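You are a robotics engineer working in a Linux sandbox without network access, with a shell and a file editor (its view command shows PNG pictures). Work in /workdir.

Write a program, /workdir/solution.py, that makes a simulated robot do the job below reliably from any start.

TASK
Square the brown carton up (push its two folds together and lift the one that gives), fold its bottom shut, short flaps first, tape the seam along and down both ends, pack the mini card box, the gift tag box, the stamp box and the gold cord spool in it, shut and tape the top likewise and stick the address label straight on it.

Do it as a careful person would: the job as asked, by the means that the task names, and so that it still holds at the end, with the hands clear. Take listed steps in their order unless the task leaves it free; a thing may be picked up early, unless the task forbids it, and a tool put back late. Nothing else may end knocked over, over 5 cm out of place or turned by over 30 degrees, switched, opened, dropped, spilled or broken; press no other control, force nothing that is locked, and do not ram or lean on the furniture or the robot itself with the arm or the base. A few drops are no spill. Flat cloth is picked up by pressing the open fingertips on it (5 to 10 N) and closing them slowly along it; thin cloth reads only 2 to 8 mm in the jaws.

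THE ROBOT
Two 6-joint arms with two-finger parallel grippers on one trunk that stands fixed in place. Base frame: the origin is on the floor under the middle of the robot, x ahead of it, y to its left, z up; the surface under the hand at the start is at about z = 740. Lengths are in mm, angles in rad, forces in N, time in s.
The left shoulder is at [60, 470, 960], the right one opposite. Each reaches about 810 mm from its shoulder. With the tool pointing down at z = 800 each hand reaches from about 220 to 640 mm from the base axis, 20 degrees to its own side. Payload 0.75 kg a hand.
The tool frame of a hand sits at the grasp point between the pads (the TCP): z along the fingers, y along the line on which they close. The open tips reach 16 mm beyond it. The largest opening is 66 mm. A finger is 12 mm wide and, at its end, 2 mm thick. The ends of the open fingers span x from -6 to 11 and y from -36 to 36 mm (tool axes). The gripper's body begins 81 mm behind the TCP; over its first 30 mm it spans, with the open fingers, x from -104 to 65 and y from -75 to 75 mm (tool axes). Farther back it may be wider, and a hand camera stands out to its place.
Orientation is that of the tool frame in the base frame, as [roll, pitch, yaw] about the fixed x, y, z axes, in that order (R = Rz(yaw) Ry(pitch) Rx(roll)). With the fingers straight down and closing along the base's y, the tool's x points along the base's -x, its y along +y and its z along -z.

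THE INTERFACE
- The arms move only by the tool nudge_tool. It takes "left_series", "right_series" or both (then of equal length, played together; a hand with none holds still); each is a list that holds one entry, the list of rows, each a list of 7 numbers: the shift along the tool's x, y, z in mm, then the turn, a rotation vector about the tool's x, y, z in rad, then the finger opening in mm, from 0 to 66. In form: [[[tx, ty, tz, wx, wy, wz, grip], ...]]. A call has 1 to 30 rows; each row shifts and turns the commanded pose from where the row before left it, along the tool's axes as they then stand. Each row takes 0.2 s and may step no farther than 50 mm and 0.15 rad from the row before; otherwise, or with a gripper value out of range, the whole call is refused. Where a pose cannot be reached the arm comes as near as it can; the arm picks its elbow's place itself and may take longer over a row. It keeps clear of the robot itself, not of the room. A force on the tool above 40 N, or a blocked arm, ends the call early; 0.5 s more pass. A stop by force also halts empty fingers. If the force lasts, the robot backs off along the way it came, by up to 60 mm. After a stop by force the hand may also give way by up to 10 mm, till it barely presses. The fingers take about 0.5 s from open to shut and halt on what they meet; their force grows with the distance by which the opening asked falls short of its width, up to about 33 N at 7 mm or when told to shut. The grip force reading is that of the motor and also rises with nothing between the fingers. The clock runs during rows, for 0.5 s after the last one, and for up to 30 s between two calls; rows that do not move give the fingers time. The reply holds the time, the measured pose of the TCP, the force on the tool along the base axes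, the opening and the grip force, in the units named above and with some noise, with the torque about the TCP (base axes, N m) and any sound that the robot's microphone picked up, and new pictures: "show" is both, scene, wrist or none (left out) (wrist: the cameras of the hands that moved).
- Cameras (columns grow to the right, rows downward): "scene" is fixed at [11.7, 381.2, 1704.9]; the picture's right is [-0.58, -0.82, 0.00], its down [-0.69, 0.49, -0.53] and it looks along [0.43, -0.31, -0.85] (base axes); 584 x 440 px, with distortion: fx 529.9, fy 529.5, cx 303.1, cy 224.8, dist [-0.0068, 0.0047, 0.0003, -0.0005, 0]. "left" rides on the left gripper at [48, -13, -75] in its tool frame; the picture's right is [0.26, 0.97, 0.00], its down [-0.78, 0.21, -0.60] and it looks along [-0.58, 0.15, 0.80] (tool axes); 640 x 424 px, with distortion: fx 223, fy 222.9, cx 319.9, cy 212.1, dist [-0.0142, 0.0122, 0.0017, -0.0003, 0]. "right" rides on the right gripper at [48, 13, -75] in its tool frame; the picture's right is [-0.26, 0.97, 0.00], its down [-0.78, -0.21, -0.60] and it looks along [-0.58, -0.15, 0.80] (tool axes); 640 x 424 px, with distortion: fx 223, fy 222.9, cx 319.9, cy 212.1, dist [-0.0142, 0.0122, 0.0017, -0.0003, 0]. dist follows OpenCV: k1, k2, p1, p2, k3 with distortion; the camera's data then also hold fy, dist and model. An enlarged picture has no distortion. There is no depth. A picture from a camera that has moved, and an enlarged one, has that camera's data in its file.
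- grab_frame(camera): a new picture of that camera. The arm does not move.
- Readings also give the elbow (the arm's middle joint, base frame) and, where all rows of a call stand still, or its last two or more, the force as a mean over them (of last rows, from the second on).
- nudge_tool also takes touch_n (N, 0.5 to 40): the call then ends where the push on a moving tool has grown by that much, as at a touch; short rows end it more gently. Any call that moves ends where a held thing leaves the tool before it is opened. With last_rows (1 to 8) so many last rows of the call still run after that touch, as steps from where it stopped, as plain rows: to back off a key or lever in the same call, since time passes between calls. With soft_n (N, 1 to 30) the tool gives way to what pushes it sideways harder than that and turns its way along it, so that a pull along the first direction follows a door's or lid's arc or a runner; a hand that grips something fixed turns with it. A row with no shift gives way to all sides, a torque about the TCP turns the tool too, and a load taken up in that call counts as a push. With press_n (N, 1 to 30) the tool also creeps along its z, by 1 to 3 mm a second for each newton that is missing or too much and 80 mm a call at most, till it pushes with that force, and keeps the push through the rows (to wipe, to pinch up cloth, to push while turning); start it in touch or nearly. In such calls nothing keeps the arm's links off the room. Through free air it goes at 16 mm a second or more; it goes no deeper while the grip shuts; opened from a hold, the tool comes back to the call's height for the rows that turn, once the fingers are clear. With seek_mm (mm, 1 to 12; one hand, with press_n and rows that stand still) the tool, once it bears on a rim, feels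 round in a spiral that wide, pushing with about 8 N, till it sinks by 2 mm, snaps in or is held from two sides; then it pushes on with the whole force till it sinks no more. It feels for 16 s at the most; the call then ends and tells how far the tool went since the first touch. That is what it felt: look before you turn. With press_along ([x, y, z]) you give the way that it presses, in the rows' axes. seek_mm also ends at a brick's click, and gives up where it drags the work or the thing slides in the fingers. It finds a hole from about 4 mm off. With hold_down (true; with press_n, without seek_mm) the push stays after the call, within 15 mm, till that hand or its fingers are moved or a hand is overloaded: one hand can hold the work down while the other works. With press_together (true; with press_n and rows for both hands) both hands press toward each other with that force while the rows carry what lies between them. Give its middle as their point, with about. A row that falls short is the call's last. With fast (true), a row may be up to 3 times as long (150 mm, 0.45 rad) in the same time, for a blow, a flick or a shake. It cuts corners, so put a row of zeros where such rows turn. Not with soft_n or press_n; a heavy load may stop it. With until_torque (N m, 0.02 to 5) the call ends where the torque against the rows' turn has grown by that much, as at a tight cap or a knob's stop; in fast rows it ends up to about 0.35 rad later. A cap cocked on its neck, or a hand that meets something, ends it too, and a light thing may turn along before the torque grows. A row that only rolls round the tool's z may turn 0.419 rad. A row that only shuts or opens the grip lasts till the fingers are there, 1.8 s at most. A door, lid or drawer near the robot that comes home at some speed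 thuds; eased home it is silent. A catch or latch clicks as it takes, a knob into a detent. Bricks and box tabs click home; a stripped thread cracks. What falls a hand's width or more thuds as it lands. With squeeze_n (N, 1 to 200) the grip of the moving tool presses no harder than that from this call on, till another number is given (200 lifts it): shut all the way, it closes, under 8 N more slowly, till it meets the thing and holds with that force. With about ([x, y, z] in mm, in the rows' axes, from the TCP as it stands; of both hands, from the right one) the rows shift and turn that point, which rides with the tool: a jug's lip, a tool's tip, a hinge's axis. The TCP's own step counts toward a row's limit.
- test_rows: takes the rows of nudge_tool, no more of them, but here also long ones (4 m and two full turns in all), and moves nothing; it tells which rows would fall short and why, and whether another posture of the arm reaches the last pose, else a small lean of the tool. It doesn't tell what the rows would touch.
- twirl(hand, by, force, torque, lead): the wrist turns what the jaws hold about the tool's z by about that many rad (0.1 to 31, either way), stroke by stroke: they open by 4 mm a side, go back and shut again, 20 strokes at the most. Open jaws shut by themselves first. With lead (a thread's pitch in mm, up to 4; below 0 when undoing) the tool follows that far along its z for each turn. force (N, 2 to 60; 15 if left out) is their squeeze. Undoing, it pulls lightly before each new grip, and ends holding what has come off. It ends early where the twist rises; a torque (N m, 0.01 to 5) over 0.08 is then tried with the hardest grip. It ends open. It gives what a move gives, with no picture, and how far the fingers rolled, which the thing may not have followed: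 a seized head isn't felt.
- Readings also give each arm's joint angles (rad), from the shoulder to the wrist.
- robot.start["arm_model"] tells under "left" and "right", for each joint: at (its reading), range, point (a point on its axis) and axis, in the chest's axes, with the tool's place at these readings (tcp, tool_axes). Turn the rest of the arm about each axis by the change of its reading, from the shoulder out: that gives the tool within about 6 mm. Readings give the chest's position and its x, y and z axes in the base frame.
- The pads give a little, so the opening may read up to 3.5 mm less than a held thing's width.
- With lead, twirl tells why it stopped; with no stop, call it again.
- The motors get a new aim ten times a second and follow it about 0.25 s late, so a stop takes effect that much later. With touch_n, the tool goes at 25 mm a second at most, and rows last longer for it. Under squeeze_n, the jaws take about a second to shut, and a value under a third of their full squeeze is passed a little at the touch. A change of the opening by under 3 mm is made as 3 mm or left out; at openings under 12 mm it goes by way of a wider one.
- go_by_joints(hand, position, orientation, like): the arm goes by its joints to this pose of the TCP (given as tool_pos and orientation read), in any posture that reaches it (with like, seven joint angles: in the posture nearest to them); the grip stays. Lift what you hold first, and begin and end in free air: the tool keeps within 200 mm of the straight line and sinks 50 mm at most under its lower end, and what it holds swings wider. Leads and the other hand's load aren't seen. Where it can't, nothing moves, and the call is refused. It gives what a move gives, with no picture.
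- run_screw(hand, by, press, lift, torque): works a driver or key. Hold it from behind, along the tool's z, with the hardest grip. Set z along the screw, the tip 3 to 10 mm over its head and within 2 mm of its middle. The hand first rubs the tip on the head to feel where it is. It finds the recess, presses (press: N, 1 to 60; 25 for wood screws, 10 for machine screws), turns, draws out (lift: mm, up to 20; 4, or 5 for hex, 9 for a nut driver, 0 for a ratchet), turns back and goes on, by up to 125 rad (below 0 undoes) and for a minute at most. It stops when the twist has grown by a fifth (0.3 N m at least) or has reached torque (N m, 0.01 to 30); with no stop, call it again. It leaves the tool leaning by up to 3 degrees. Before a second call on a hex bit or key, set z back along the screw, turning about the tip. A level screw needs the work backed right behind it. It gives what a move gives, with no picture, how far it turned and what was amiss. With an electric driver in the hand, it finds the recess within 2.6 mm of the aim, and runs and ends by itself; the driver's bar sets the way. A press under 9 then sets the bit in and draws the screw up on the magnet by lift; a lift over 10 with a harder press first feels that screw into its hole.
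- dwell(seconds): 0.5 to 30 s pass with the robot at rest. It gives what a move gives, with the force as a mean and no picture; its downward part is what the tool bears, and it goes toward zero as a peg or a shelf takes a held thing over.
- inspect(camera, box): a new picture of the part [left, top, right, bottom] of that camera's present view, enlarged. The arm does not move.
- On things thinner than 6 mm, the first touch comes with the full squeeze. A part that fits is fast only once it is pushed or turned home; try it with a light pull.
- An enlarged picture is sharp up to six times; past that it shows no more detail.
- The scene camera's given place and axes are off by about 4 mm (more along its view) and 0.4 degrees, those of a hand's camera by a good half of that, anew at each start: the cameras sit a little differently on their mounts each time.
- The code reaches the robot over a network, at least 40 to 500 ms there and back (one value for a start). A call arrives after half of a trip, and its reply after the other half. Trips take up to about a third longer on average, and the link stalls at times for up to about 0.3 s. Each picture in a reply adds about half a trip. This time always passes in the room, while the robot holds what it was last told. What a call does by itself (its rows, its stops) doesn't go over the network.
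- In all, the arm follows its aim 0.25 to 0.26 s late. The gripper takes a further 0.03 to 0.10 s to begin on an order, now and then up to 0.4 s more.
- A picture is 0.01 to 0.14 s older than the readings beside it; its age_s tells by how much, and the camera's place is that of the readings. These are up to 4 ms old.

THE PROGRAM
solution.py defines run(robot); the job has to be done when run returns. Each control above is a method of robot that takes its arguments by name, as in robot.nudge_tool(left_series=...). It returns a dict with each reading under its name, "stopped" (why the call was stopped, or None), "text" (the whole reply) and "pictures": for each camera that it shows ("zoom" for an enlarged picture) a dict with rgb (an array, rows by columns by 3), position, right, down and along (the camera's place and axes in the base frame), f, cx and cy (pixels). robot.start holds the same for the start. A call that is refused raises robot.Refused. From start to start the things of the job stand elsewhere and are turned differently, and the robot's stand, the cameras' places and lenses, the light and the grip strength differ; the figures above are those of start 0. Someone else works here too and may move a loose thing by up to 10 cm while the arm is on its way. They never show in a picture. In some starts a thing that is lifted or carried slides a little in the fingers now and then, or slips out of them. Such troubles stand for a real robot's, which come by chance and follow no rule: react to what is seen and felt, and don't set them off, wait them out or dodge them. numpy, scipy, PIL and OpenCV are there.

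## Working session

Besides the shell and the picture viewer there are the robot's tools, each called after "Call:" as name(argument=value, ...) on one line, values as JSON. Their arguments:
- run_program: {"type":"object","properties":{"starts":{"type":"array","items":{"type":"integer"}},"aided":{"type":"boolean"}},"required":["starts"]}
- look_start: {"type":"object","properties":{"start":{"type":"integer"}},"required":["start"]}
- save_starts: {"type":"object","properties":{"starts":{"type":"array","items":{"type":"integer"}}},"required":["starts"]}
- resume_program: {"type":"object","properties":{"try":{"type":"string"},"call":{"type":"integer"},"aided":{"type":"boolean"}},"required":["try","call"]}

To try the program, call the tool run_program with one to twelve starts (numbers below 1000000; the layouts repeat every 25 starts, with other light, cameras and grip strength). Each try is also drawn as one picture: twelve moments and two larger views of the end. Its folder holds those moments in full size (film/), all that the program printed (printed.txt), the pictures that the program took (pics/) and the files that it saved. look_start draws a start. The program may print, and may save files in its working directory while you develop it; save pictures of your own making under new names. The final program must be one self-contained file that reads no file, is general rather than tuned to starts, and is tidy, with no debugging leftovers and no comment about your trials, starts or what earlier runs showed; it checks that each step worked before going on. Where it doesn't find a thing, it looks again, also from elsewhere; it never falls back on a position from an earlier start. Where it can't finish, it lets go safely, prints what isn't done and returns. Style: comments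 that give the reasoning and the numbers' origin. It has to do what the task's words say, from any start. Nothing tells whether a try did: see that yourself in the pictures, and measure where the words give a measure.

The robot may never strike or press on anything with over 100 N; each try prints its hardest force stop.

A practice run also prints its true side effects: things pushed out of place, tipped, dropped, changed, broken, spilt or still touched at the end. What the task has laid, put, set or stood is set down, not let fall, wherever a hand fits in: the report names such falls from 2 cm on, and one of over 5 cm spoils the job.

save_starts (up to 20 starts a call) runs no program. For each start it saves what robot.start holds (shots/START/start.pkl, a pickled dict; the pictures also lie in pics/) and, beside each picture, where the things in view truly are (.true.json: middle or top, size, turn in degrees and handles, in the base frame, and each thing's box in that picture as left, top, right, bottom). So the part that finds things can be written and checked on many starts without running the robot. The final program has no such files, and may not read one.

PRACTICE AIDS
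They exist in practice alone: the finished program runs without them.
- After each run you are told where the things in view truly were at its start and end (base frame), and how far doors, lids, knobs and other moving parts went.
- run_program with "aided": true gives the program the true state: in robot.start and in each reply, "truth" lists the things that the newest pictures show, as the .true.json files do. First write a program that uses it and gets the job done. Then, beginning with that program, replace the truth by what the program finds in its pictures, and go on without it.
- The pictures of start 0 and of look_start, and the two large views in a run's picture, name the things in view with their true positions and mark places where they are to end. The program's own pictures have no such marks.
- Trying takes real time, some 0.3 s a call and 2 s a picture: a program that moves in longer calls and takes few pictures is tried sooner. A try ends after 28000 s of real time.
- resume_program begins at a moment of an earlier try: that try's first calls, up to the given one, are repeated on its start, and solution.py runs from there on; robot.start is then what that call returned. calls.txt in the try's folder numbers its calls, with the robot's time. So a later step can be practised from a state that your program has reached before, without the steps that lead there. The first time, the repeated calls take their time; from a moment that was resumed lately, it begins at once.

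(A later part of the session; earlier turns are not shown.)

View /workdir/v/m0.png

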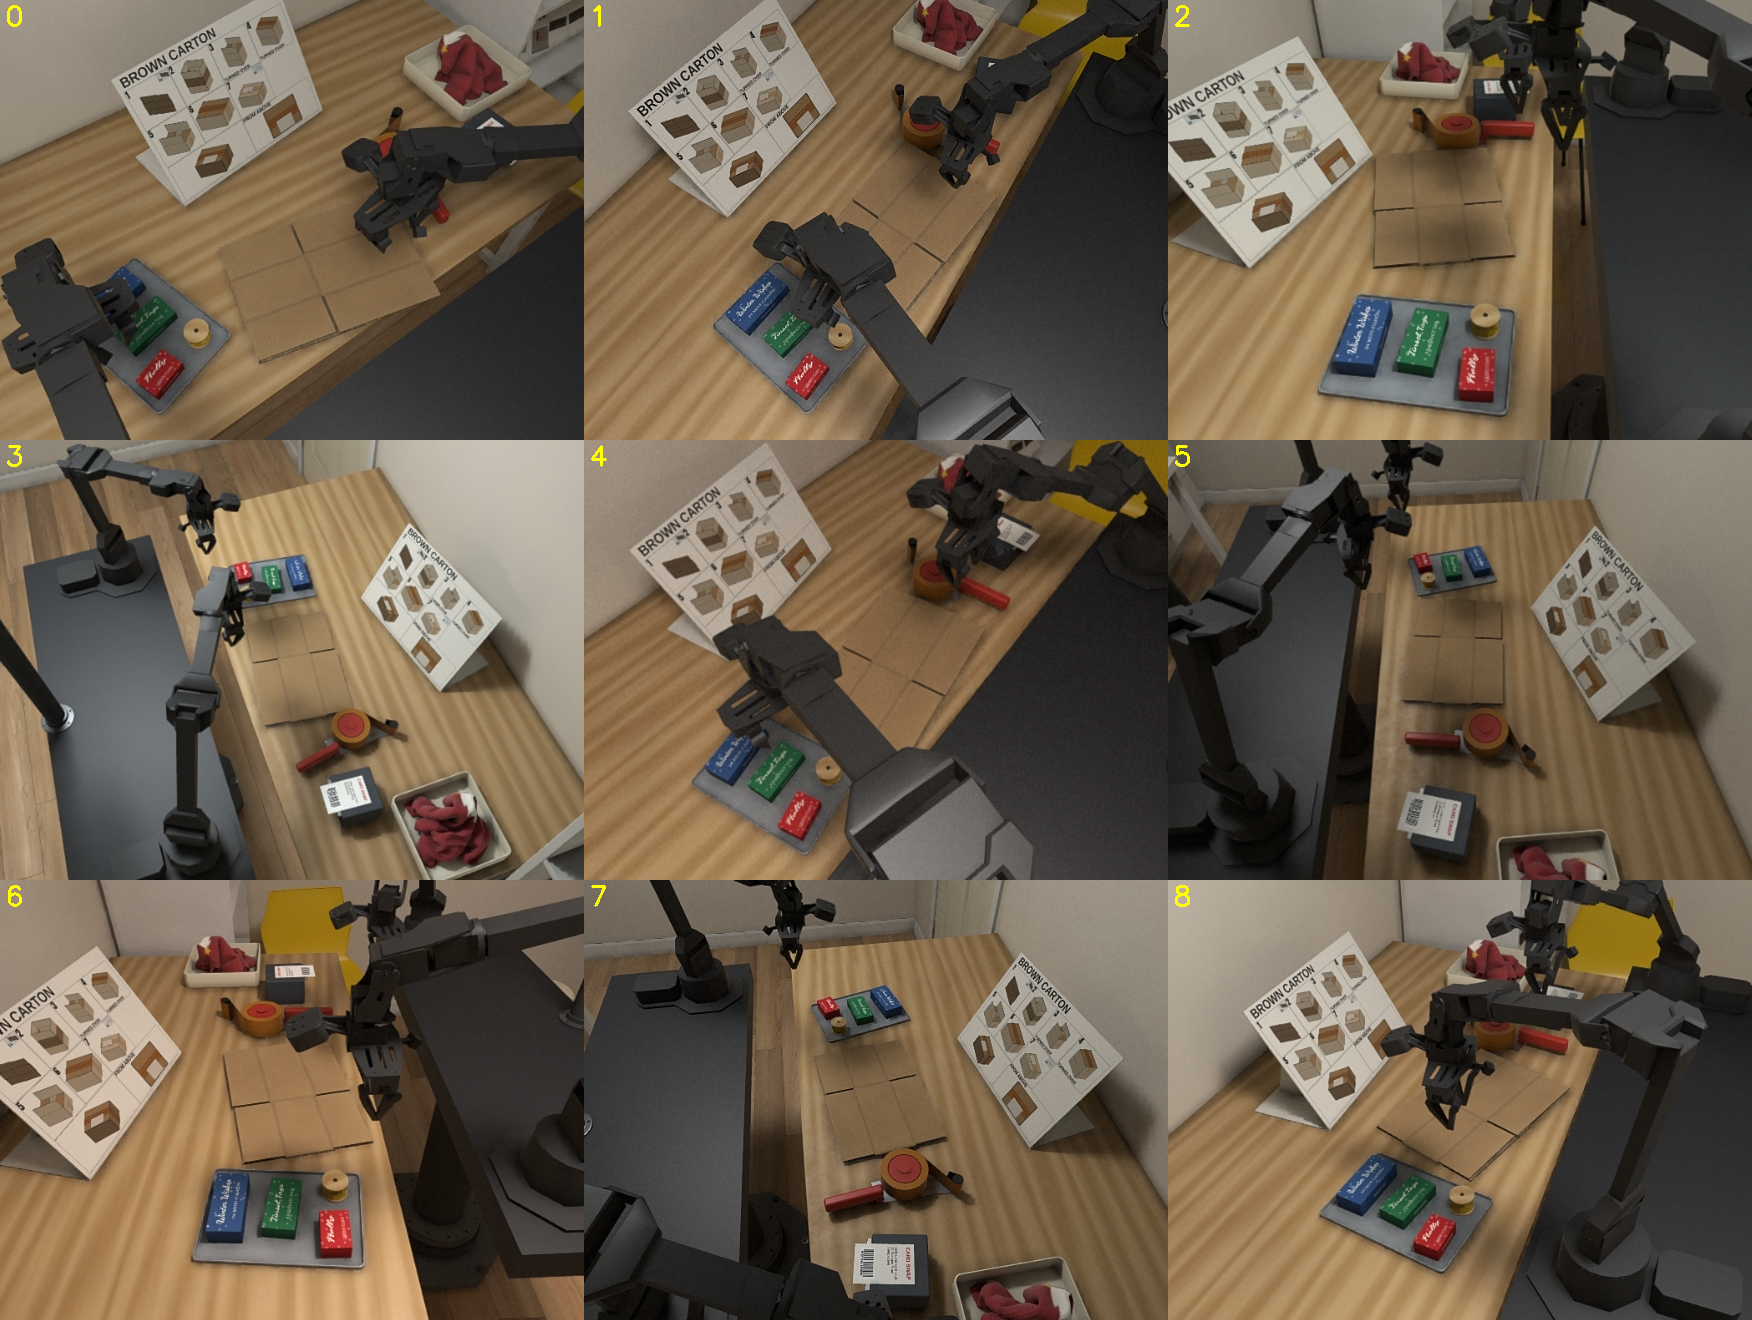

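View /workdir/v/s0.png

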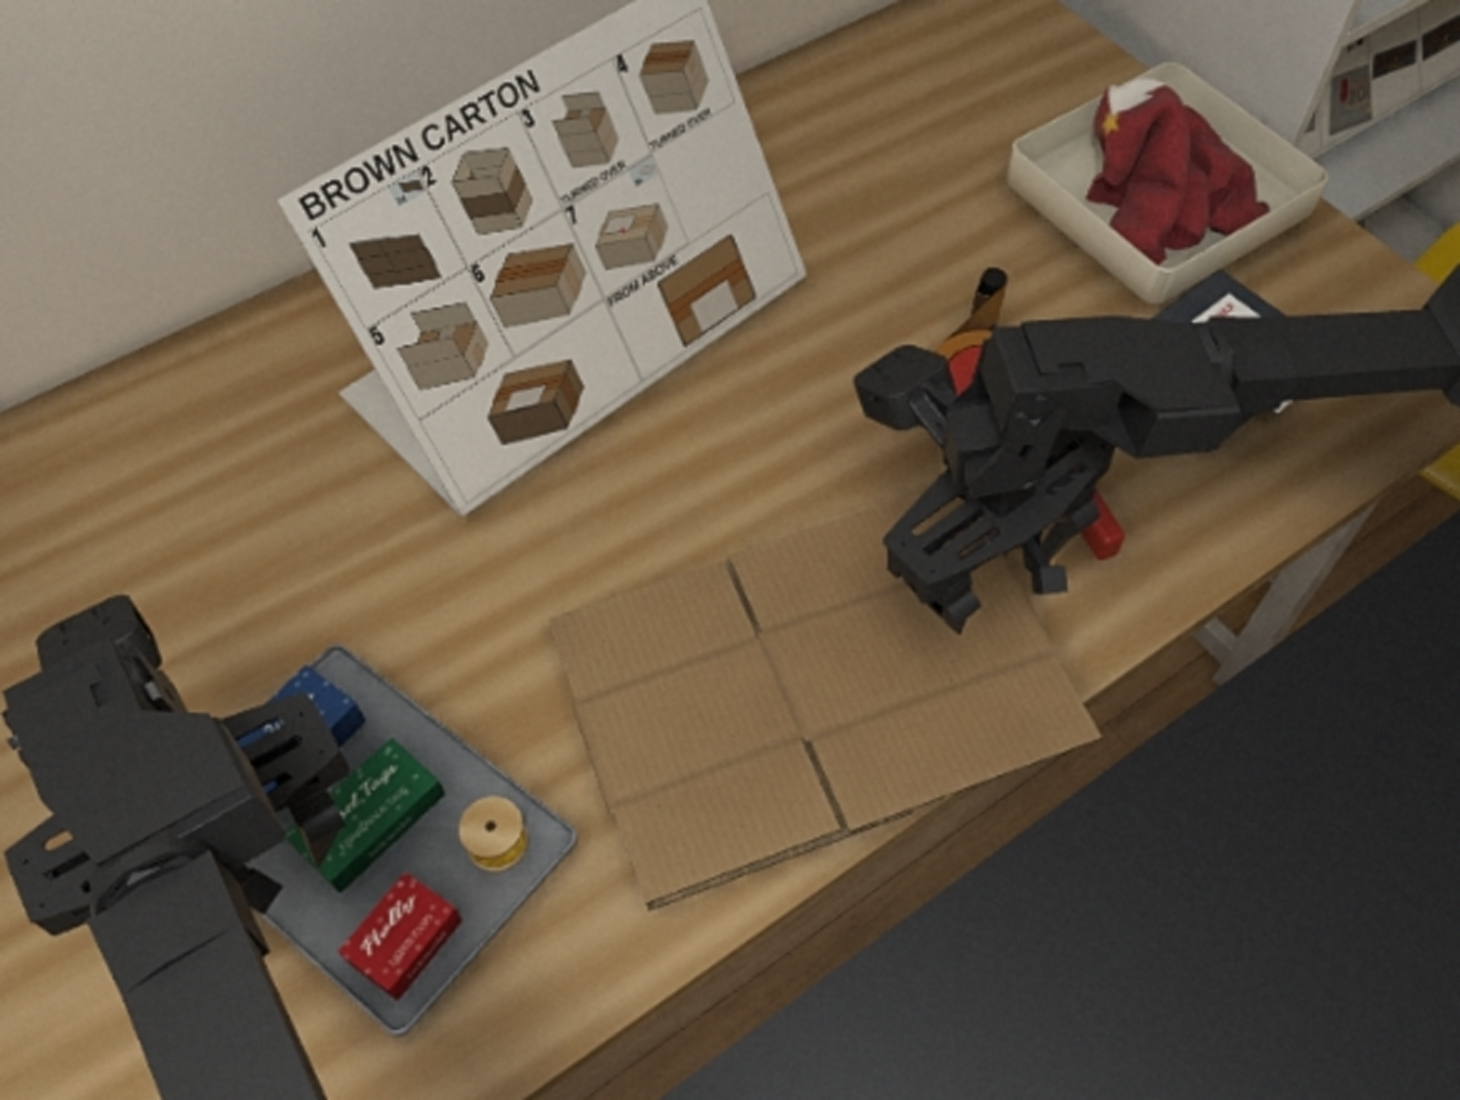

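```bash
cd /workdir; python3 -c "
import json
names=set()
for s in range(25):
    T={}
    for c in ['scene','right','left']:
        for t in json.load(open(f'shots/{s}/pics/000_{c}.true.json'))['things']:
            T[t['name']]=t; names.add(t['name'])
    f=lambda n:(' '.join('%d'%v for v in T[n]['centre'][:2])+' y%d'%T[n]['yaw']) if n in T else '-'
    tg=[n for n in T if 'tape' in n]
    print(s,'C',f('brown carton'),T['brown carton']['size'],T['brown carton inside']['size'],'|tray',f('goods tray'),'|card',f('mini card box'),'|tag',f('gift tag box'),'|st',f('stamp box'),'|sp',f('gold cord spool'),'|lab',f('address label'),'|',[(f(n)) for n in tg if 'yaw' in T[n]])
print(names)
for t in json.load(open(f'shots/7/pics/000_scene.true.json'))['things']:
    if 'carton' not in t['name'] or 'right' in t['name']: print(t)
"
```

```text
0 C 409 135 y-105 [220.0, 101.0, 4.0] [208.0, 148.0] |tray 486 411 y-74 |card 572 436 y-72 |tag 487 406 y-77 |st 389 427 y-70 |sp 416 336 y106 |lab 396 -424 y-85 | []
1 C 378 127 y-97 [220.0, 101.0, 4.0] [208.0, 148.0] |tray 437 383 y-98 |card 526 371 y-96 |tag 436 378 y-101 |st 355 438 y-94 |sp 342 344 y82 |lab 331 -429 y-70 | []
2 C 469 -43 y-76 [220.0, 101.0, 4.0] [208.0, 148.0] |tray - |card 532 256 y-88 |tag 442 252 y-93 |st 354 300 y-86 |sp 354 205 y90 |lab 381 -545 y-81 | ['451 -383 y4']
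3 C 493 77 y-98 [220.0, 101.0, 4.0] [208.0, 148.0] |tray 516 344 y-98 |card 605 332 y-96 |tag 515 339 y-101 |st 434 399 y-94 |sp 421 305 y82 |lab 456 -461 y-95 | []
4 C 364 157 y-82 [220.0, 101.0, 4.0] [208.0, 148.0] |tray 398 431 y-81 |card 487 445 y-79 |tag 399 426 y-84 |st 304 460 y-77 |sp 319 366 y99 |lab 357 -382 y-90 | []
5 C 475 57 y-97 [220.0, 101.0, 4.0] [208.0, 148.0] |tray 464 311 y-79 |card 552 329 y-77 |tag 465 306 y-82 |st 369 336 y-75 |sp 388 243 y101 |lab 389 -504 y-105 | []
6 C 470 208 y-80 [220.0, 101.0, 4.0] [208.0, 148.0] |tray 504 457 y-95 |card 593 449 y-93 |tag 503 452 y-98 |st 420 508 y-91 |sp 411 413 y85 |lab 459 -347 y-88 | []
7 C 488 144 y-83 [220.0, 101.0, 4.0] [208.0, 148.0] |tray 504 410 y-76 |card 591 432 y-74 |tag 505 405 y-79 |st 408 431 y-72 |sp 431 338 y104 |lab 442 -415 y-101 | []
8 C 434 131 y-108 [220.0, 101.0, 4.0] [208.0, 148.0] |tray 427 381 y-98 |card 516 368 y-96 |tag 426 376 y-101 |st 346 437 y-94 |sp 333 343 y82 |lab 335 -395 y-92 | []
9 C 444 69 y-78 [220.0, 101.0, 4.0] [208.0, 148.0] |tray 445 363 y-87 |card 535 368 y-85 |tag 445 358 y-90 |st 354 401 y-83 |sp 360 306 y93 |lab 401 -443 y-98 | []
10 C 498 40 y-90 [220.0, 101.0, 4.0] [208.0, 148.0] |tray 498 295 y-90 |card 588 295 y-88 |tag 498 290 y-93 |st 410 338 y-86 |sp 410 243 y90 |lab 447 -495 y-90 | []
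11 C 485 12 y-89 [220.0, 101.0, 4.0] [208.0, 148.0] |tray 514 278 y-88 |card 604 281 y-86 |tag 514 273 y-91 |st 425 319 y-84 |sp 428 224 y92 |lab 422 -536 y-72 | []
12 C 423 40 y-105 [220.0, 101.0, 4.0] [208.0, 148.0] |tray 483 287 y-83 |card 572 298 y-81 |tag 483 282 y-86 |st 390 319 y-79 |sp 402 224 y97 |lab 377 -493 y-98 | []
13 C 424 158 y-76 [220.0, 101.0, 4.0] [208.0, 148.0] |tray 452 443 y-103 |card 540 424 y-101 |tag 451 439 y-106 |st 376 504 y-99 |sp 355 412 y77 |lab 403 -336 y-91 | ['464 -173 y-5']
14 C 469 -40 y-74 [220.0, 101.0, 4.0] [208.0, 148.0] |tray 477 245 y-96 |card 567 236 y-94 |tag 477 240 y-99 |st 394 296 y-92 |sp 384 202 y84 |lab 371 -535 y-91 | []
15 C 449 155 y-87 [220.0, 101.0, 4.0] [208.0, 148.0] |tray 456 463 y-115 |card 537 424 y-113 |tag 454 458 y-118 |st 395 539 y-111 |sp 354 454 y65 |lab 366 -361 y-110 | ['434 -192 y7']
16 C 458 50 y-104 [220.0, 101.0, 4.0] [208.0, 148.0] |tray 511 298 y-97 |card 600 287 y-95 |tag 510 293 y-100 |st 429 351 y-93 |sp 417 257 y83 |lab 431 -538 y-77 | []
17 C 487 180 y-89 [220.0, 101.0, 4.0] [208.0, 148.0] |tray 528 448 y-107 |card 614 421 y-105 |tag 526 443 y-110 |st 456 514 y-103 |sp 429 424 y73 |lab 428 -383 y-57 | ['489 -197 y-1']
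18 C 448 137 y-86 [220.0, 101.0, 4.0] [208.0, 148.0] |tray 454 395 y-106 |card 540 370 y-104 |tag 452 390 y-109 |st 381 461 y-102 |sp 355 370 y74 |lab 376 -417 y-118 | []
19 C 466 109 y-95 [220.0, 101.0, 4.0] [208.0, 148.0] |tray 507 402 y-102 |card 595 383 y-100 |tag 506 397 y-105 |st 430 462 y-98 |sp 410 370 y78 |lab 435 -397 y-89 | ['478 -239 y3']
20 C 432 30 y-90 [220.0, 101.0, 4.0] [208.0, 148.0] |tray 415 282 y-88 |card 505 285 y-86 |tag 416 277 y-91 |st 326 322 y-84 |sp 329 227 y92 |lab 346 -517 y-98 | []
21 C 399 60 y-84 [220.0, 101.0, 4.0] [208.0, 148.0] |tray 390 323 y-92 |card 480 320 y-90 |tag 390 318 y-95 |st 304 370 y-88 |sp 300 275 y88 |lab 347 -482 y-93 | []
22 C 499 164 y-103 [220.0, 101.0, 4.0] [208.0, 148.0] |tray 497 412 y-91 |card 587 411 y-89 |tag 497 407 y-94 |st 409 456 y-87 |sp 408 361 y89 |lab 452 -426 y-104 | []
23 C 478 129 y-94 [220.0, 101.0, 4.0] [208.0, 148.0] |tray 499 398 y-98 |card 588 386 y-96 |tag 498 393 y-101 |st 417 452 y-94 |sp 405 358 y82 |lab 421 -430 y-71 | ['492 -220 y-10']Traceback (most recent call last):
  File "<string>", line 11, in <module>
    print(s,'C',f('brown carton'),T['brown carton']['size'],T['brown carton inside']['size'],'|tray',f('goods tray'),'|card',f('mini card box'),'|tag',f('gift tag box'),'|st',f('stamp box'),'|sp',f('gold cord spool'),'|lab',f('address label'),'|',[(f(n)) for n in tg if 'yaw' in T[n]])
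                                  ~^^^^^^^^^^^^^^^^
KeyError: 'brown carton'
```

```bash
cd /workdir; cat > solution.py <<'EOF'
import numpy as np, os, sys, json
from scipy.spatial.transform import Rotation as Rot
def run(robot):
    print(os.getcwd(), os.listdir('.'), sys.version, __file__ if '__file__' in globals() else None)
    print([k for k in robot.start.keys()])
    print(json.dumps(robot.start.get('truth')))
    r=robot.go_by_joints(hand='right', position=[380,-520,1050], orientation=[-3.1416,0,-3.1416])
    print(r['text'])
    print({k:v for k,v in r.items() if k not in('text','pictures','truth')})
    r=robot.grab_frame(camera='scene')
    print(r['text']); print(json.dumps(r.get('truth')))
    r=robot.inspect(camera='scene', box=[110,0,330,210])
    print(r['text'], r['pictures']['zoom']['rgb'].shape, {k:v for k,v in r['pictures']['zoom'].items() if k!='rgb'})
    r=robot.inspect(camera='scene', box=[330,80,520,240])
    r=robot.go_by_joints(hand='right', position=[400,-240,930], orientation=[-3.1416,0,-3.1416])
    r=robot.grab_frame(camera='right')
    print(json.dumps([t for t in r.get('truth') if 'carton' not in t['name']]))
    r=robot.inspect(camera='right', box=[200,20,440,260])
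    r=robot.go_by_joints(hand='right', position=[520,0,950], orientation=[-3.1416,0.6,-3.1416])
    print(r['text'])
    r=robot.grab_frame(camera='right')
    r=robot.inspect(camera='right', box=[200,0,480,200])
EOF
```

```text
(no output)
```

Call:
run_program(starts=[0], aided=true)

```text
start 0: the program ran to its end; ended at 7 s after 10 calls; force stops 0; side effects: none; picture: runs/003_start0/film.png
truly, at the start (base frame, mm): brown carton middle [409.0, 135.0, 742.0], turned -105.0 degrees; mini card box middle [572.0, 436.0, 761.0], turned -72.0 degrees; brown carton inside top [365.0, 146.0, 823.0], turned -105.0 degrees; gift tag box middle [487.0, 406.0, 758.0], turned -77.0 degrees; stamp box middle [389.0, 427.0, 759.0], turned -70.0 degrees; gold cord spool middle [416.0, 336.0, 761.0], turned 106.0 degrees; address label middle [396.0, -424.0, 815.0], turned -85.0 degrees; brown carton back bottom flap middle [280.0, 3.0, 751.0], turned to 0.0 degrees (shut 90.0, open 0.0); brown carton back wall middle [368.0, -20.0, 751.0], turned to 178.0 degrees (shut 90.0, open 0.0); brown carton front bottom flap middle [320.0, 158.0, 742.0], turned to 0.0 degrees (shut 90.0, open 0.0); brown carton back top flap middle [457.0, -43.0, 751.0], turned to 0.0 degrees (shut 90.0, open 0.0); brown carton left bottom flap middle [331.0, 186.0, 748.0], turned to 0.0 degrees (shut 90.0, open 0.0); goods tray middle [486.0, 411.0, 745.0], turned -74.0 degrees; brown carton left wall middle [416.0, 164.0, 748.0], turned to 2.0 degrees (shut 90.0, open 0.0); brown carton front top flap middle [497.0, 112.0, 742.0], turned to 0.0 degrees (shut 90.0, open 0.0); brown carton left top flap middle [501.0, 142.0, 748.0], turned to 0.0 degrees (shut 90.0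, open 0.0)
truly, at the end (base frame, mm): brown carton middle [409.0, 135.0, 742.0], turned -105.0 degrees; mini card box middle [572.0, 436.0, 761.0], turned -72.0 degrees; brown carton inside top [365.0, 146.0, 823.0], turned -105.0 degrees; gift tag box middle [487.0, 406.0, 758.0], turned -77.0 degrees; stamp box middle [389.0, 427.0, 759.0], turned -70.0 degrees; gold cord spool middle [416.0, 336.0, 761.0], turned 106.0 degrees; address label middle [396.0, -424.0, 815.0], turned -85.0 degrees; brown carton back top flap middle [457.0, -43.0, 751.0], turned to 0.0 degrees (shut 90.0, open 0.0); brown carton front top flap middle [497.0, 112.0, 742.0], turned to 0.0 degrees (shut 90.0, open 0.0); brown carton back wall middle [368.0, -20.0, 751.0], turned to 178.0 degrees (shut 90.0, open 0.0); brown carton left top flap middle [501.0, 142.0, 748.0], turned to 0.0 degrees (shut 90.0, open 0.0); red tape gun middle [484.0, -229.0, 769.0], turned -14.0 degrees; brown carton left wall middle [416.0, 164.0, 748.0], turned to 2.0 degrees (shut 90.0, open 0.0); brown carton back bottom flap middle [280.0, 3.0, 751.0], turned to 0.0 degrees (shut 90.0, open 0.0); goods tray middle [486.0, 411.0, 745.0], turned -74.0 degrees; carton leaflet middle [818.0, 19.0, 873.0], turned -82.0 degrees
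truly, parts that move: brown carton back bottom flap turns from 90 (shut) to 0 (open) degrees: 0 at the start, 0 to 0 on the way, 0 at the end; brown carton back wall turns from 90 (shut) to 0 (open) degrees: 178 at the start, 178 to 178 on the way, 178 at the end; brown carton front bottom flap turns from 90 (shut) to 0 (open) degrees: 0 at the start, 0 to 0 on the way, 0 at the end; brown carton back top flap turns from 90 (shut) to 0 (open) degrees: 0 at the start, 0 to 0 on the way, 0 at the end; brown carton left bottom flap turns from 90 (shut) to 0 (open) degrees: 0 at the start, 0 to 0 on the way, 0 at the end; brown carton left wall turns from 90 (shut) to 0 (open) degrees: 2 at the start, 2 to 2 on the way, 2 at the end; brown carton front top flap turns from 90 (shut) to 0 (open) degrees: 0 at the start, 0 to 0 on the way, 0 at the end; brown carton left top flap turns from 90 (shut) to 0 (open) degrees: 0 at the start, 0 to 0 on the way, 0 at the end
5, 0.97, 0.0], "pivot": [360.0, 148.0, 742.0], "now": 0.0, "shut_open": [90.0, 0.0]}, {"name": "brown carton left top flap", "centre": [501.0, 142.0, 748.0], "handles": [[532.0, 134.0, 748.0]], "moves": "turns", "axis": [0.25, 0.97, -0.03], "pivot": [461.0, 153.0, 748.0], "now": 0.0, "shut_open": [90.0, 0.0]}]
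2.10 times; it has an f, cx and cy of its own (443, 584, 3) {'position': array([  11.7,  381.2, 1704.9]), 'right': array([-0.5791, -0.8153,  0.    ]), 'down': array([-0.6911,  0.4909, -0.5304]), 'along': array([ 0.4325, -0.3072, -0.8477]), 'f': 1114.1, 'cx': 466.7, 'cy': 473.8, 'age_s': 0.099}
[{"name": "mini card box", "centre": [572.0, 436.0, 761.0], "size": [120.0, 56.0, 34.0], "yaw": -72.0, "tilt": 0, "foot_top_z": [744.0, 778.0]}, {"name": "gift tag box", "centre": [487.0, 406.0, 758.0], "size": [104.0, 54.0, 28.0], "yaw": -77.0, "tilt": 0, "foot_top_z": [744.0, 772.0]}, {"name": "stamp box", "centre": [389.0, 427.0, 759.0], "size": [70.0, 48.0, 30.0], "yaw": -70.0, "tilt": 0, "foot_top_z": [744.0, 774.0]}, {"name": "gold cord spool", "centre": [416.0, 336.0, 761.0], "size": [46.0, 46.0, 34.0], "yaw": 106.0, "tilt": 0, "foot_top_z": [744.0, 778.0]}, {"name": "address label", "centre": [396.0, -424.0, 815.0], "size": [76.0, 114.0, 0.0], "yaw": -85.0, "tilt": 0, "foot_top_z": [814.0, 816.0]}, {"name": "red tape gun", "centre": [484.0, -229.0, 769.0], "size": [307.0, 125.0, 58.0], "yaw": -14.0, "tilt": 0, "foot_top_z": [740.0, 798.0], "handles": [[389.0, -223.0, 769.0]]}, {"name": "label feeder", "centre": [422.0, -422.0, 777.0], "size": [120.0, 118.0, 75.0], "yaw": -85.0, "tilt": 0, "foot_top_z": [740.0, 815.0]}, {"name": "goods tray", "centre": [486.0, 411.0, 745.0], "size": [190.0, 270.0, 10.0], "yaw": -74.0, "tilt": 0, "foot_top_z": [740.0, 750.0]}]
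time_s: 6.6
left_tool_pos: [362.9, 467.6, 1015.9]
left_orientation: [-3.14, -0.017, -3.14]
left_ft_force: [0.6, -0.2, -0.2]
left_moment: [0.05, 0.12, 0.02]
left_gripper_width: 66.1
left_gripper_force: 0.1
left_joint angles: [0.007, -0.161, 0.0, 1.899, 0.002, 1.422, 0.009]
left_elbow: [71.0, 469.9, 1266.1]
right_tool_pos: [520.0, -3.0, 935.8]
right_orientation: [-3.114, 0.58, -3.126]
right_ft_force: [-7.8, -10.9, -1.0]
right_moment: [0.07, 0.0, 0.14]
right_gripper_width: 66.1
right_gripper_force: 0.1
right_joint angles: [0.93, 1.07, 0.0, 0.332, -0.475, 1.407, 0.922]
right_elbow: [233.9, -236.1, 1052.1]
chest position: [0.2, -0.0, 960.0]
chest axes: [[1.0, 0.0, 0.0], [0.0, 1.0, 0.0], [0.0, 0.0, 1.0]]
```

```bash
cd /workdir; ls -R runs/003_start0; cat runs/003_start0/calls.txt; head -c 1200 runs/003_start0/printed.txt; grep -n "stopped" runs/003_start0/printed.txt | cut -c1-900
```

```text
runs/003_start0:
calls.txt
film
film.png
pics
printed.txt
solution.py

runs/003_start0/film:
00_0s.png
01_0s.png
02_0s.png
03_2s.png
04_2s.png
05_2s.png
06_2s.png
07_2s.png
08_2s.png
09_7s.png
10_7s.png
11_7s.png

runs/003_start0/pics:
000_left.json
000_left.png
000_right.json
000_right.png
000_scene.json
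000_scene.png
002_scene.json
002_scene.png
003_zoom.json
003_zoom.png
004_zoom.json
004_zoom.png
006_right.json
006_right.png
007_zoom.json
007_zoom.png
009_right.json
009_right.png
010_zoom.json
010_zoom.png
1 2.2 s go_by_joints
2 2.3 s grab_frame
3 2.4 s inspect
4 2.5 s inspect
5 4.2 s go_by_joints
6 4.2 s grab_frame
7 4.3 s inspect
8 6.6 s go_by_joints
9 6.7 s grab_frame
10 6.8 s inspect
/workdir/runs/003_start0 ['.link', 'solution.py', 'printed.txt', 'pics'] 3.13.15 (main, Aug  5 2026, 12:25:43) [GCC 15.3.0] solution.py
['stopped', 'text', 'time_s', 'left_tool_pos', 'left_orientation', 'left_ft_force', 'left_moment', 'left_gripper_width', 'left_gripper_force', 'left_joint angles', 'left_elbow', 'right_tool_pos', 'right_orientation', 'right_ft_force', 'right_moment', 'right_gripper_width', 'right_gripper_force', 'right_joint angles', 'right_elbow', 'chest position', 'chest axes', 'truth', 'pictures', 'arm_model']
[{"name": "brown carton", "centre": [409.0, 135.0, 742.0], "size": [220.0, 101.0, 4.0], "yaw": -105.0, "tilt": 0, "foot_top_z": [740.0, 743.0]}, {"name": "mini card box", "centre": [572.0, 436.0, 761.0], "size": [120.0, 56.0, 34.0], "yaw": -72.0, "tilt": 0, "foot_top_z": [744.0, 778.0]}, {"name": "brown carton inside", "top": [365.0, 146.0, 823.0], "size": [208.0, 148.0], "yaw": -105.0}, {"name": "gift tag box", "centre": [487.0, 406.0, 758.0], "size": [104.0, 54.0, 28.0], "yaw": -77.0, "tilt": 0, "foot_top_z": [744.0, 772.0]}, {"name": "stamp box", "centre": [389.0, 427.0, 759.0], "size": [70.0, 48.0, 30.0], "yaw": -70.0, "tilt": 0, "foot_top_z": [744.0, 2:['stopped', 'text', 'time_s', 'left_tool_pos', 'left_orientation', 'left_ft_force', 'left_moment', 'left_gripper_width', 'left_gripper_force', 'left_joint angles', 'left_elbow', 'right_tool_pos', 'right_orientation',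 'right_ft_force', 'right_moment', 'right_gripper_width', 'right_gripper_force', 'right_joint angles', 'right_elbow', 'chest position', 'chest axes', 'truth', 'pictures', 'arm_model']
23:{'stopped': None, 'time_s': 2.2, 'left_tool_pos': [363.0, 467.6, 1015.9], 'left_orientation': [-3.14, -0.017, -3.14], 'left_ft_force': [-0.4, -0.2, 0.8], 'left_moment': [0.07, 0.06, 0.0], 'left_gripper_width': 66.1, 'left_gripper_force': 0.0, 'left_joint angles': [0.007, -0.161, 0.0, 1.899, 0.002, 1.422, 0.009], 'left_elbow': [71.0, 469.9, 1266.1], 'right_tool_pos': [381.7, -519.2, 1042.7], 'right_orientation': [3.14, -0.024, -3.136], 'right_ft_force': [8.1, -0.3, 2.8], 'right_moment': [-0.04, 0.1, -0.08], 'right_gripper_width': 66.1, 'right_gripper_force': 0.1, 'right_joint angles': [-0.15, -0.094, 0.0, 1.738, -0.002, 1.522, -0.155], 'right_elbow': [90.9, -474.9, 1263.8], 'chest position': [0.2, -0.0, 960.0], 'chest axes': [[1.0, -0.0001, 0.0], [0.0001, 1.0, 0.0], [0.0, 0.0, 1.0]]}
```

```bash
cd /workdir; cat > mont.py <<'EOF'
import sys, cv2, numpy as np
# usage: mont.py out cols scale files...
out=sys.argv[1]; cols=int(sys.argv[2]); sc=float(sys.argv[3])
ims=[]
for f in sys.argv[4:]:
    im=cv2.imread(f)
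    im=cv2.resize(im,None,fx=sc,fy=sc,interpolation=cv2.INTER_AREA if sc<1 else cv2.INTER_CUBIC)
    cv2.putText(im,f.split('/')[-1][:-4],(3,14),0,0.5,(0,255,255),1)
    ims.append(im)
H=max(i.shape[0] for i in ims); W=max(i.shape[1] for i in ims)
ims=[cv2.copyMakeBorder(i,0,H-i.shape[0],0,W-i.shape[1],0) for i in ims]
while len(ims)%cols: ims.append(np.zeros((H,W,3),np.uint8))
cv2.imwrite(out,np.vstack([np.hstack(ims[i:i+cols]) for i in range(0,len(ims),cols)]))
EOF
P=runs/003_start0/pics; python3 mont.py v/a.png 3 1 $P/003_zoom.png $P/004_zoom.png $P/006_right.png $P/007_zoom.png $P/009_right.png $P/010_zoom.png
```

```text
(no output)
```

View /workdir/v/a.png

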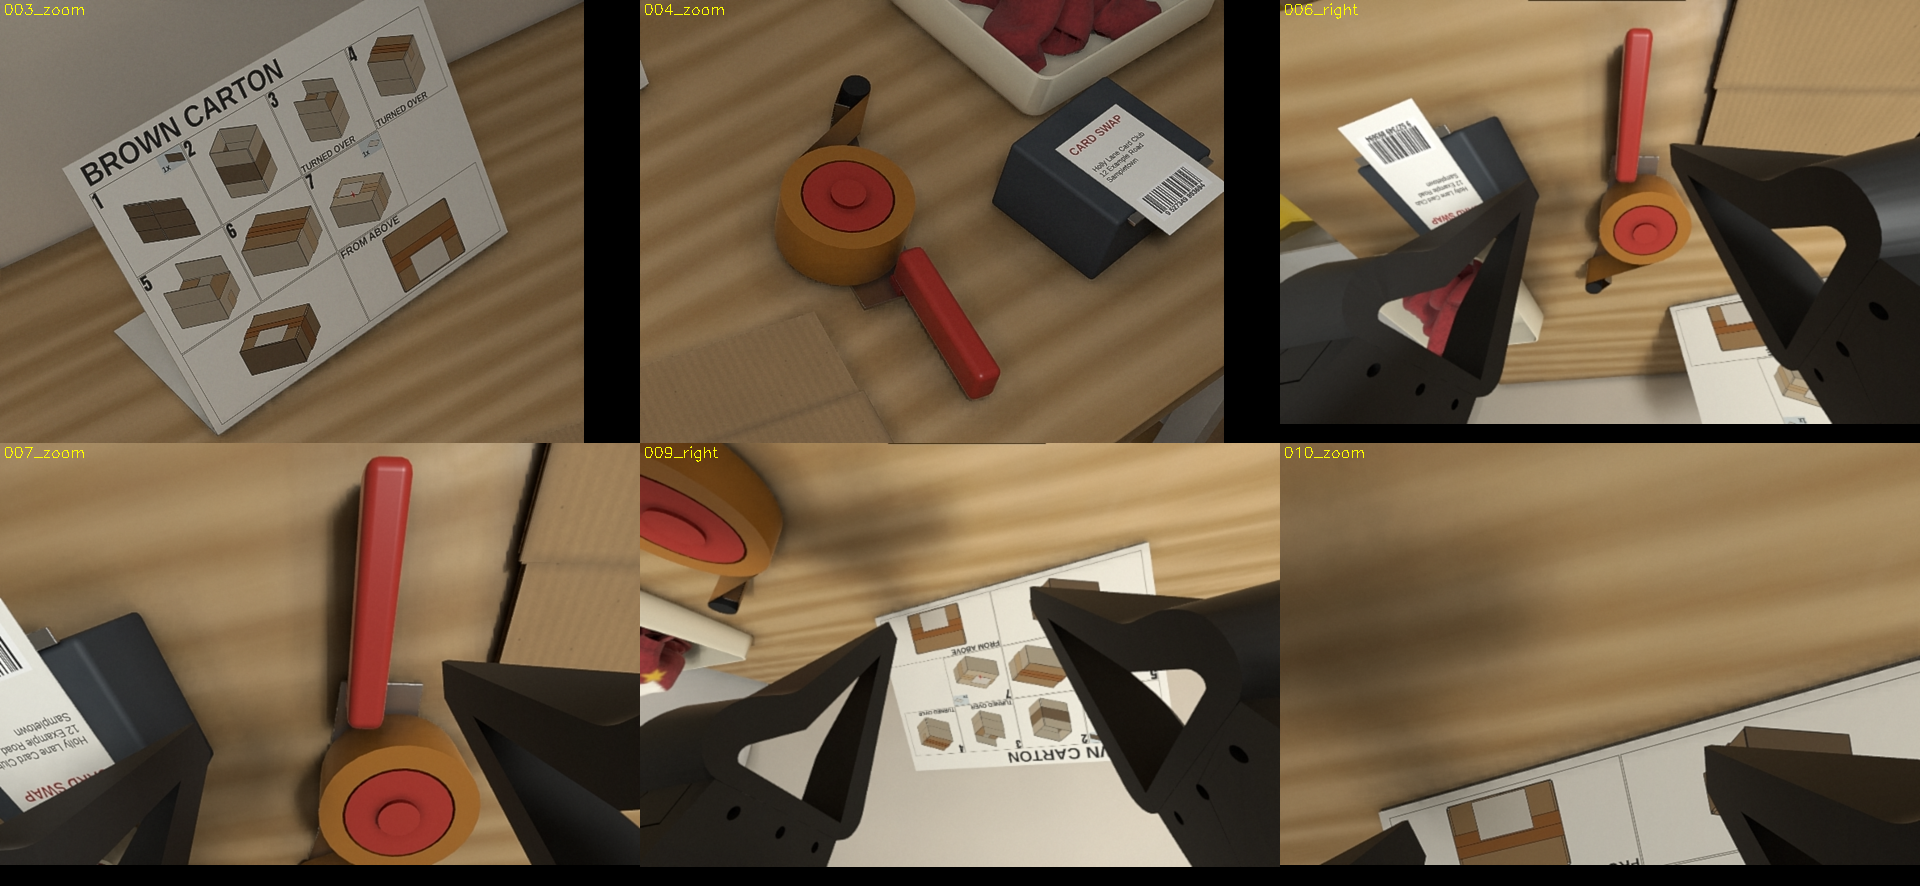

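View /workdir/runs/003_start0/film.png

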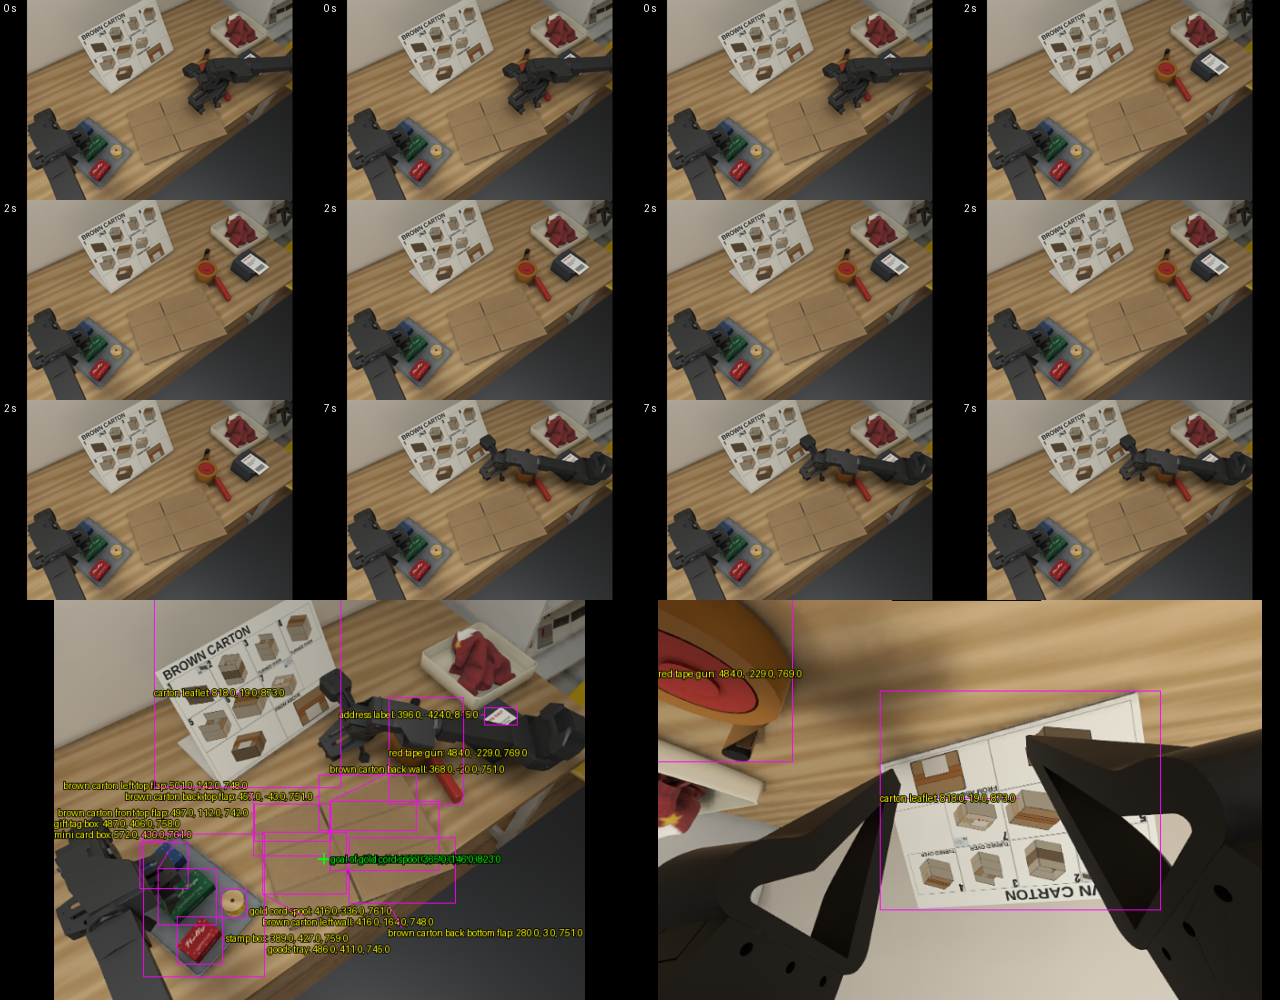

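```bash
cd /workdir; cat > solution.py <<'EOF'
import numpy as np, os, sys, json
from scipy.spatial.transform import Rotation as Rot
def pr(r,h='right'):
    print(r['time_s'], r[h+'_tool_pos'], r[h+'_orientation'], r[h+'_ft_force'], r[h+'_gripper_width'], r['stopped'])
def ori(z,x):
    z=np.array(z,float); z/=np.linalg.norm(z); x=np.array(x,float); x-=z*(x@z); x/=np.linalg.norm(x)
    return list(Rot.from_matrix(np.c_[x,np.cross(z,x),z]).as_euler('xyz'))
def run(robot):
    r=robot.go_by_joints(hand='right', position=[380,-520,1050], orientation=[-3.1416,0,-3.1416]); pr(r)
    for i in range(3):
        r=robot.nudge_tool(right_series=[[[0,0,0,0,0,0,66]]]); pr(r)
    print(r['text'])
    for d in [20,-20,20,-20,2,2,2,2,2,-2,-2,-2,-2,-2]:
        r=robot.nudge_tool(right_series=[[[0,0,d,0,0,0,66]]]); print(d,end=' '); pr(r)
    for d in [20,-20,20,-20,2,2,2,2,2,-2,-2,-2,-2,-2]:
        r=robot.nudge_tool(right_series=[[[0,d,0,0,0,0,66]]]); print(d,end=' '); pr(r)
    r=robot.test_rows(right_series=[[[0,0,100,0,0,0,66],[-400,0,0,0,0,0,66]]]); print(r)
    robot.inspect(camera='scene', box=[220,10,317,83])
    robot.inspect(camera='scene', box=[170,50,267,123])
    robot.inspect(camera='scene', box=[150,110,247,183])
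    robot.inspect(camera='scene', box=[230,80,327,153])
    robot.inspect(camera='scene', box=[350,100,447,173])
    r=robot.go_by_joints(hand='right', position=[520,-260,880], orientation=[-3.1416,0,-3.1416]); pr(r)
    r=robot.inspect(camera='right', box=[220,100,420,232])
    r=robot.go_by_joints(hand='right', position=[480,-240,880], orientation=[-3.1416,0,-3.1416]); pr(r)
    r=robot.inspect(camera='right', box=[160,0,480,212])
    r=robot.go_by_joints(hand='right', position=[380,-520,1050], orientation=[-3.1416,0,-3.1416]); pr(r)
    r=robot.go_by_joints(hand='left', position=[530,-80,830], orientation=ori([0.1,-0.8,-0.6],[0,-0.6,0.8])); pr(r,'left')
    r=robot.grab_frame(camera='left')
    r=robot.inspect(camera='left', box=[160,0,480,212])
    r=robot.inspect(camera='scene', box=[200,100,400,250])
EOF
```

```text
(no output)
```

Call:
run_program(starts=[0])

```text
start 0: the program ran to its end; ended at 34 s after 47 calls; force stops 0; side effects: none; picture: runs/004_start0/film.png
truly, at the start (base frame, mm): brown carton middle [409.0, 135.0, 742.0], turned -105.0 degrees; mini card box middle [572.0, 436.0, 761.0], turned -72.0 degrees; brown carton inside top [365.0, 146.0, 823.0], turned -105.0 degrees; gift tag box middle [487.0, 406.0, 758.0], turned -77.0 degrees; stamp box middle [389.0, 427.0, 759.0], turned -70.0 degrees; gold cord spool middle [416.0, 336.0, 761.0], turned 106.0 degrees; address label middle [396.0, -424.0, 815.0], turned -85.0 degrees; brown carton back bottom flap middle [280.0, 3.0, 751.0], turned to 0.0 degrees (shut 90.0, open 0.0); brown carton back wall middle [368.0, -20.0, 751.0], turned to 178.0 degrees (shut 90.0, open 0.0); brown carton front bottom flap middle [320.0, 158.0, 742.0], turned to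 0.0 degrees (shut 90.0, open 0.0); brown carton back top flap middle [457.0, -43.0, 751.0], turned to 0.0 degrees (shut 90.0, open 0.0); brown carton left bottom flap middle [331.0, 186.0, 748.0], turned to 0.0 degrees (shut 90.0, open 0.0); goods tray middle [486.0, 411.0, 745.0], turned -74.0 degrees; brown carton left wall middle [416.0, 164.0, 748.0], turned to 2.0 degrees (shut 90.0, open 0.0); brown carton front top flap middle [497.0, 112.0, 742.0], turned to 0.0 degrees (shut 90.0, open 0.0); brown carton left top flap middle [501.0, 142.0, 748.0], turned to 0.0 degrees (shut 90.0, open 0.0)
truly, at the end (base frame, mm): mini card box middle [572.0, 436.0, 761.0], turned -72.0 degrees; brown carton inside top [365.0, 146.0, 823.0], turned -105.0 degrees; gift tag box middle [487.0, 406.0, 758.0], turned -77.0 degrees; stamp box middle [389.0, 427.0, 759.0], turned -70.0 degrees; gold cord spool middle [416.0, 336.0, 761.0], turned 106.0 degrees; address label middle [396.0, -424.0, 815.0], turned -85.0 degrees; brown carton back top flap middle [457.0, -43.0, 751.0], turned to 0.0 degrees (shut 90.0, open 0.0); brown carton right top flap middle [446.0, -71.0, 745.0], turned to -0.0 degrees (shut 90.0, open 0.0); red tape gun middle [484.0, -229.0, 769.0], turned -14.0 degrees; brown carton back wall middle [368.0, -20.0, 751.0], turned to 178.0 degrees (shut 90.0, open 0.0); brown carton right wall middle [361.0, -49.0, 745.0], turned to 2.0 degrees (shut 90.0, open 0.0); brown carton front top flap middle [497.0, 112.0, 742.0], turned to 0.0 degrees (shut 90.0, open 0.0); brown carton left top flap middle [501.0, 142.0, 748.0], turned to 0.0 degrees (shut 90.0, open 0.0); brown carton back bottom flap middle [280.0, 3.0, 751.0], turned to 0.0 degrees (shut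 90.0, open 0.0); brown carton left wall middle [416.0, 164.0, 748.0], turned to 2.0 degrees (shut 90.0, open 0.0); label feeder middle [422.0, -422.0, 777.0], turned -85.0 degrees
truly, parts that move: brown carton back bottom flap turns from 90 (shut) to 0 (open) degrees: 0 at the start, 0 to 0 on the way, 0 at the end; brown carton back wall turns from 90 (shut) to 0 (open) degrees: 178 at the start, 178 to 178 on the way, 178 at the end; brown carton front bottom flap turns from 90 (shut) to 0 (open) degrees: 0 at the start, 0 to 0 on the way, 0 at the end; brown carton back top flap turns from 90 (shut) to 0 (open) degrees: 0 at the start, 0 to 0 on the way, 0 at the end; brown carton left bottom flap turns from 90 (shut) to 0 (open) degrees: 0 at the start, 0 to 0 on the way, 0 at the end; brown carton left wall turns from 90 (shut) to 0 (open) degrees: 2 at the start, 2 to 2 on the way, 2 at the end; brown carton front top flap turns from 90 (shut) to 0 (open) degrees: 0 at the start, 0 to 0 on the way, 0 at the end; brown carton left top flap turns from 90 (shut) to 0 (open) degrees: 0 at the start, 0 to 0 on the way, 0 at the end
 -0.3, -0.4] 66.1 None
2 9.9 [380.5, -518.8, 1037.5] [3.138, -0.023, -3.14] [6.9, -0.8, 2.6] 66.1 None
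2 10.7 [380.6, -518.6, 1035.7] [3.138, -0.021, -3.14] [6.8, 0.2, 2.3] 66.1 None
2 11.5 [380.3, -518.7, 1033.4] [3.14, -0.021, -3.14] [7.5, 0.1, 3.6] 66.1 None
-2 12.3 [379.9, -518.6, 1033.4] [3.138, -0.022, -3.14] [4.6, -0.4, 0.0] 66.1 None
-2 13.1 [378.7, -518.5, 1033.5] [3.138, -0.029, -3.138] [0.9, 0.6, -2.9] 66.1 None
-2 13.8 [377.7, -518.5, 1034.2] [3.136, -0.035, -3.138] [-0.3, 0.5, -4.3] 66.1 None
-2 14.6 [377.6, -518.5, 1036.0] [3.136, -0.035, -3.138] [0.0, 0.7, -4.3] 66.1 None
-2 15.4 [378.1, -518.3, 1038.2] [3.136, -0.035, -3.138] [0.0, 1.0, -4.6] 66.1 None
20 16.1 [379.6, -502.4, 1040.6] [3.138, -0.028, -3.141] [5.5, -1.4, -0.4] 66.1 None
-20 16.9 [377.4, -518.2, 1041.3] [3.138, -0.026, 3.141] [-4.0, 1.5, -3.8] 66.1 None
20 17.7 [379.6, -501.9, 1041.1] [3.138, -0.026, 3.141] [4.1, -1.5, 0.1] 66.1 None
-20 18.4 [377.3, -518.0, 1041.2] [3.138, -0.026, 3.141] [-3.5, 1.6, -4.1] 66.1 None
2 19.2 [377.5, -518.1, 1041.5] [3.138, -0.026, -3.14] [-2.7, -0.2, -3.8] 66.1 None
2 20.0 [377.5, -518.1, 1041.5] [3.138, -0.026, 3.141] [-0.6, -0.8, -1.0] 66.1 None
2 20.8 [377.9, -516.0, 1041.6] [3.138, -0.026, 3.14] [-0.3, -0.6, -1.1] 66.1 None
2 21.6 [378.2, -514.2, 1041.5] [3.138, -0.026, 3.14] [-0.6, -0.8, -2.4] 66.1 None
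2 22.3 [378.6, -511.7, 1041.5] [3.138, -0.026, 3.14] [1.6, -1.1, -0.6] 66.1 None
-2 23.1 [378.5, -511.7, 1041.5] [3.138, -0.026, 3.14] [2.8, 0.3, 0.3] 66.1 None
-2 23.9 [378.5, -511.8, 1041.5] [3.138, -0.026, -3.14] [3.2, 0.7, -0.2] 66.1 None
-2 24.7 [378.4, -513.4, 1041.5] [3.138, -0.026, -3.138] [-2.3, 1.6, -2.2] 66.1 None
-2 25.4 [377.9, -515.5, 1041.5] [3.138, -0.026, -3.138] [-1.9, 0.9, -1.5] 66.1 None
-2 26.2 [377.7, -517.6, 1041.4] [3.138, -0.026, -3.139] [-1.4, 1.2, -2.0] 66.1 None
{'stopped': None, 'text': 'right hand would fall short: row 2 (row 2: the arm is stretched; short by 147.0 mm and 0.0 rad; no clear posture reaches the last pose from here)', 'right hand would fall short': 'row 2 (row 2: the arm is stretched; short by 147.0 mm and 0.0 rad; no clear posture reaches the last pose from here)', 'pictures': {}}
28.5 [514.0, -262.7, 871.0] [-3.133, -0.027, -3.136] [-10.3, -4.5, -0.2] 66.1 None
29.5 [477.2, -241.9, 863.3] [-3.126, -0.031, -3.138] [9.8, 5.7, -1.9] 66.1 None
31.1 [382.6, -519.1, 1042.9] [3.14, -0.019, 3.141] [8.2, -0.5, 1.5] 66.1 None
33.5 [526.4, -75.3, 813.3] [-3.068, -0.897, -1.557] [-13.8, 10.9, 3.5] 66.1 None
```

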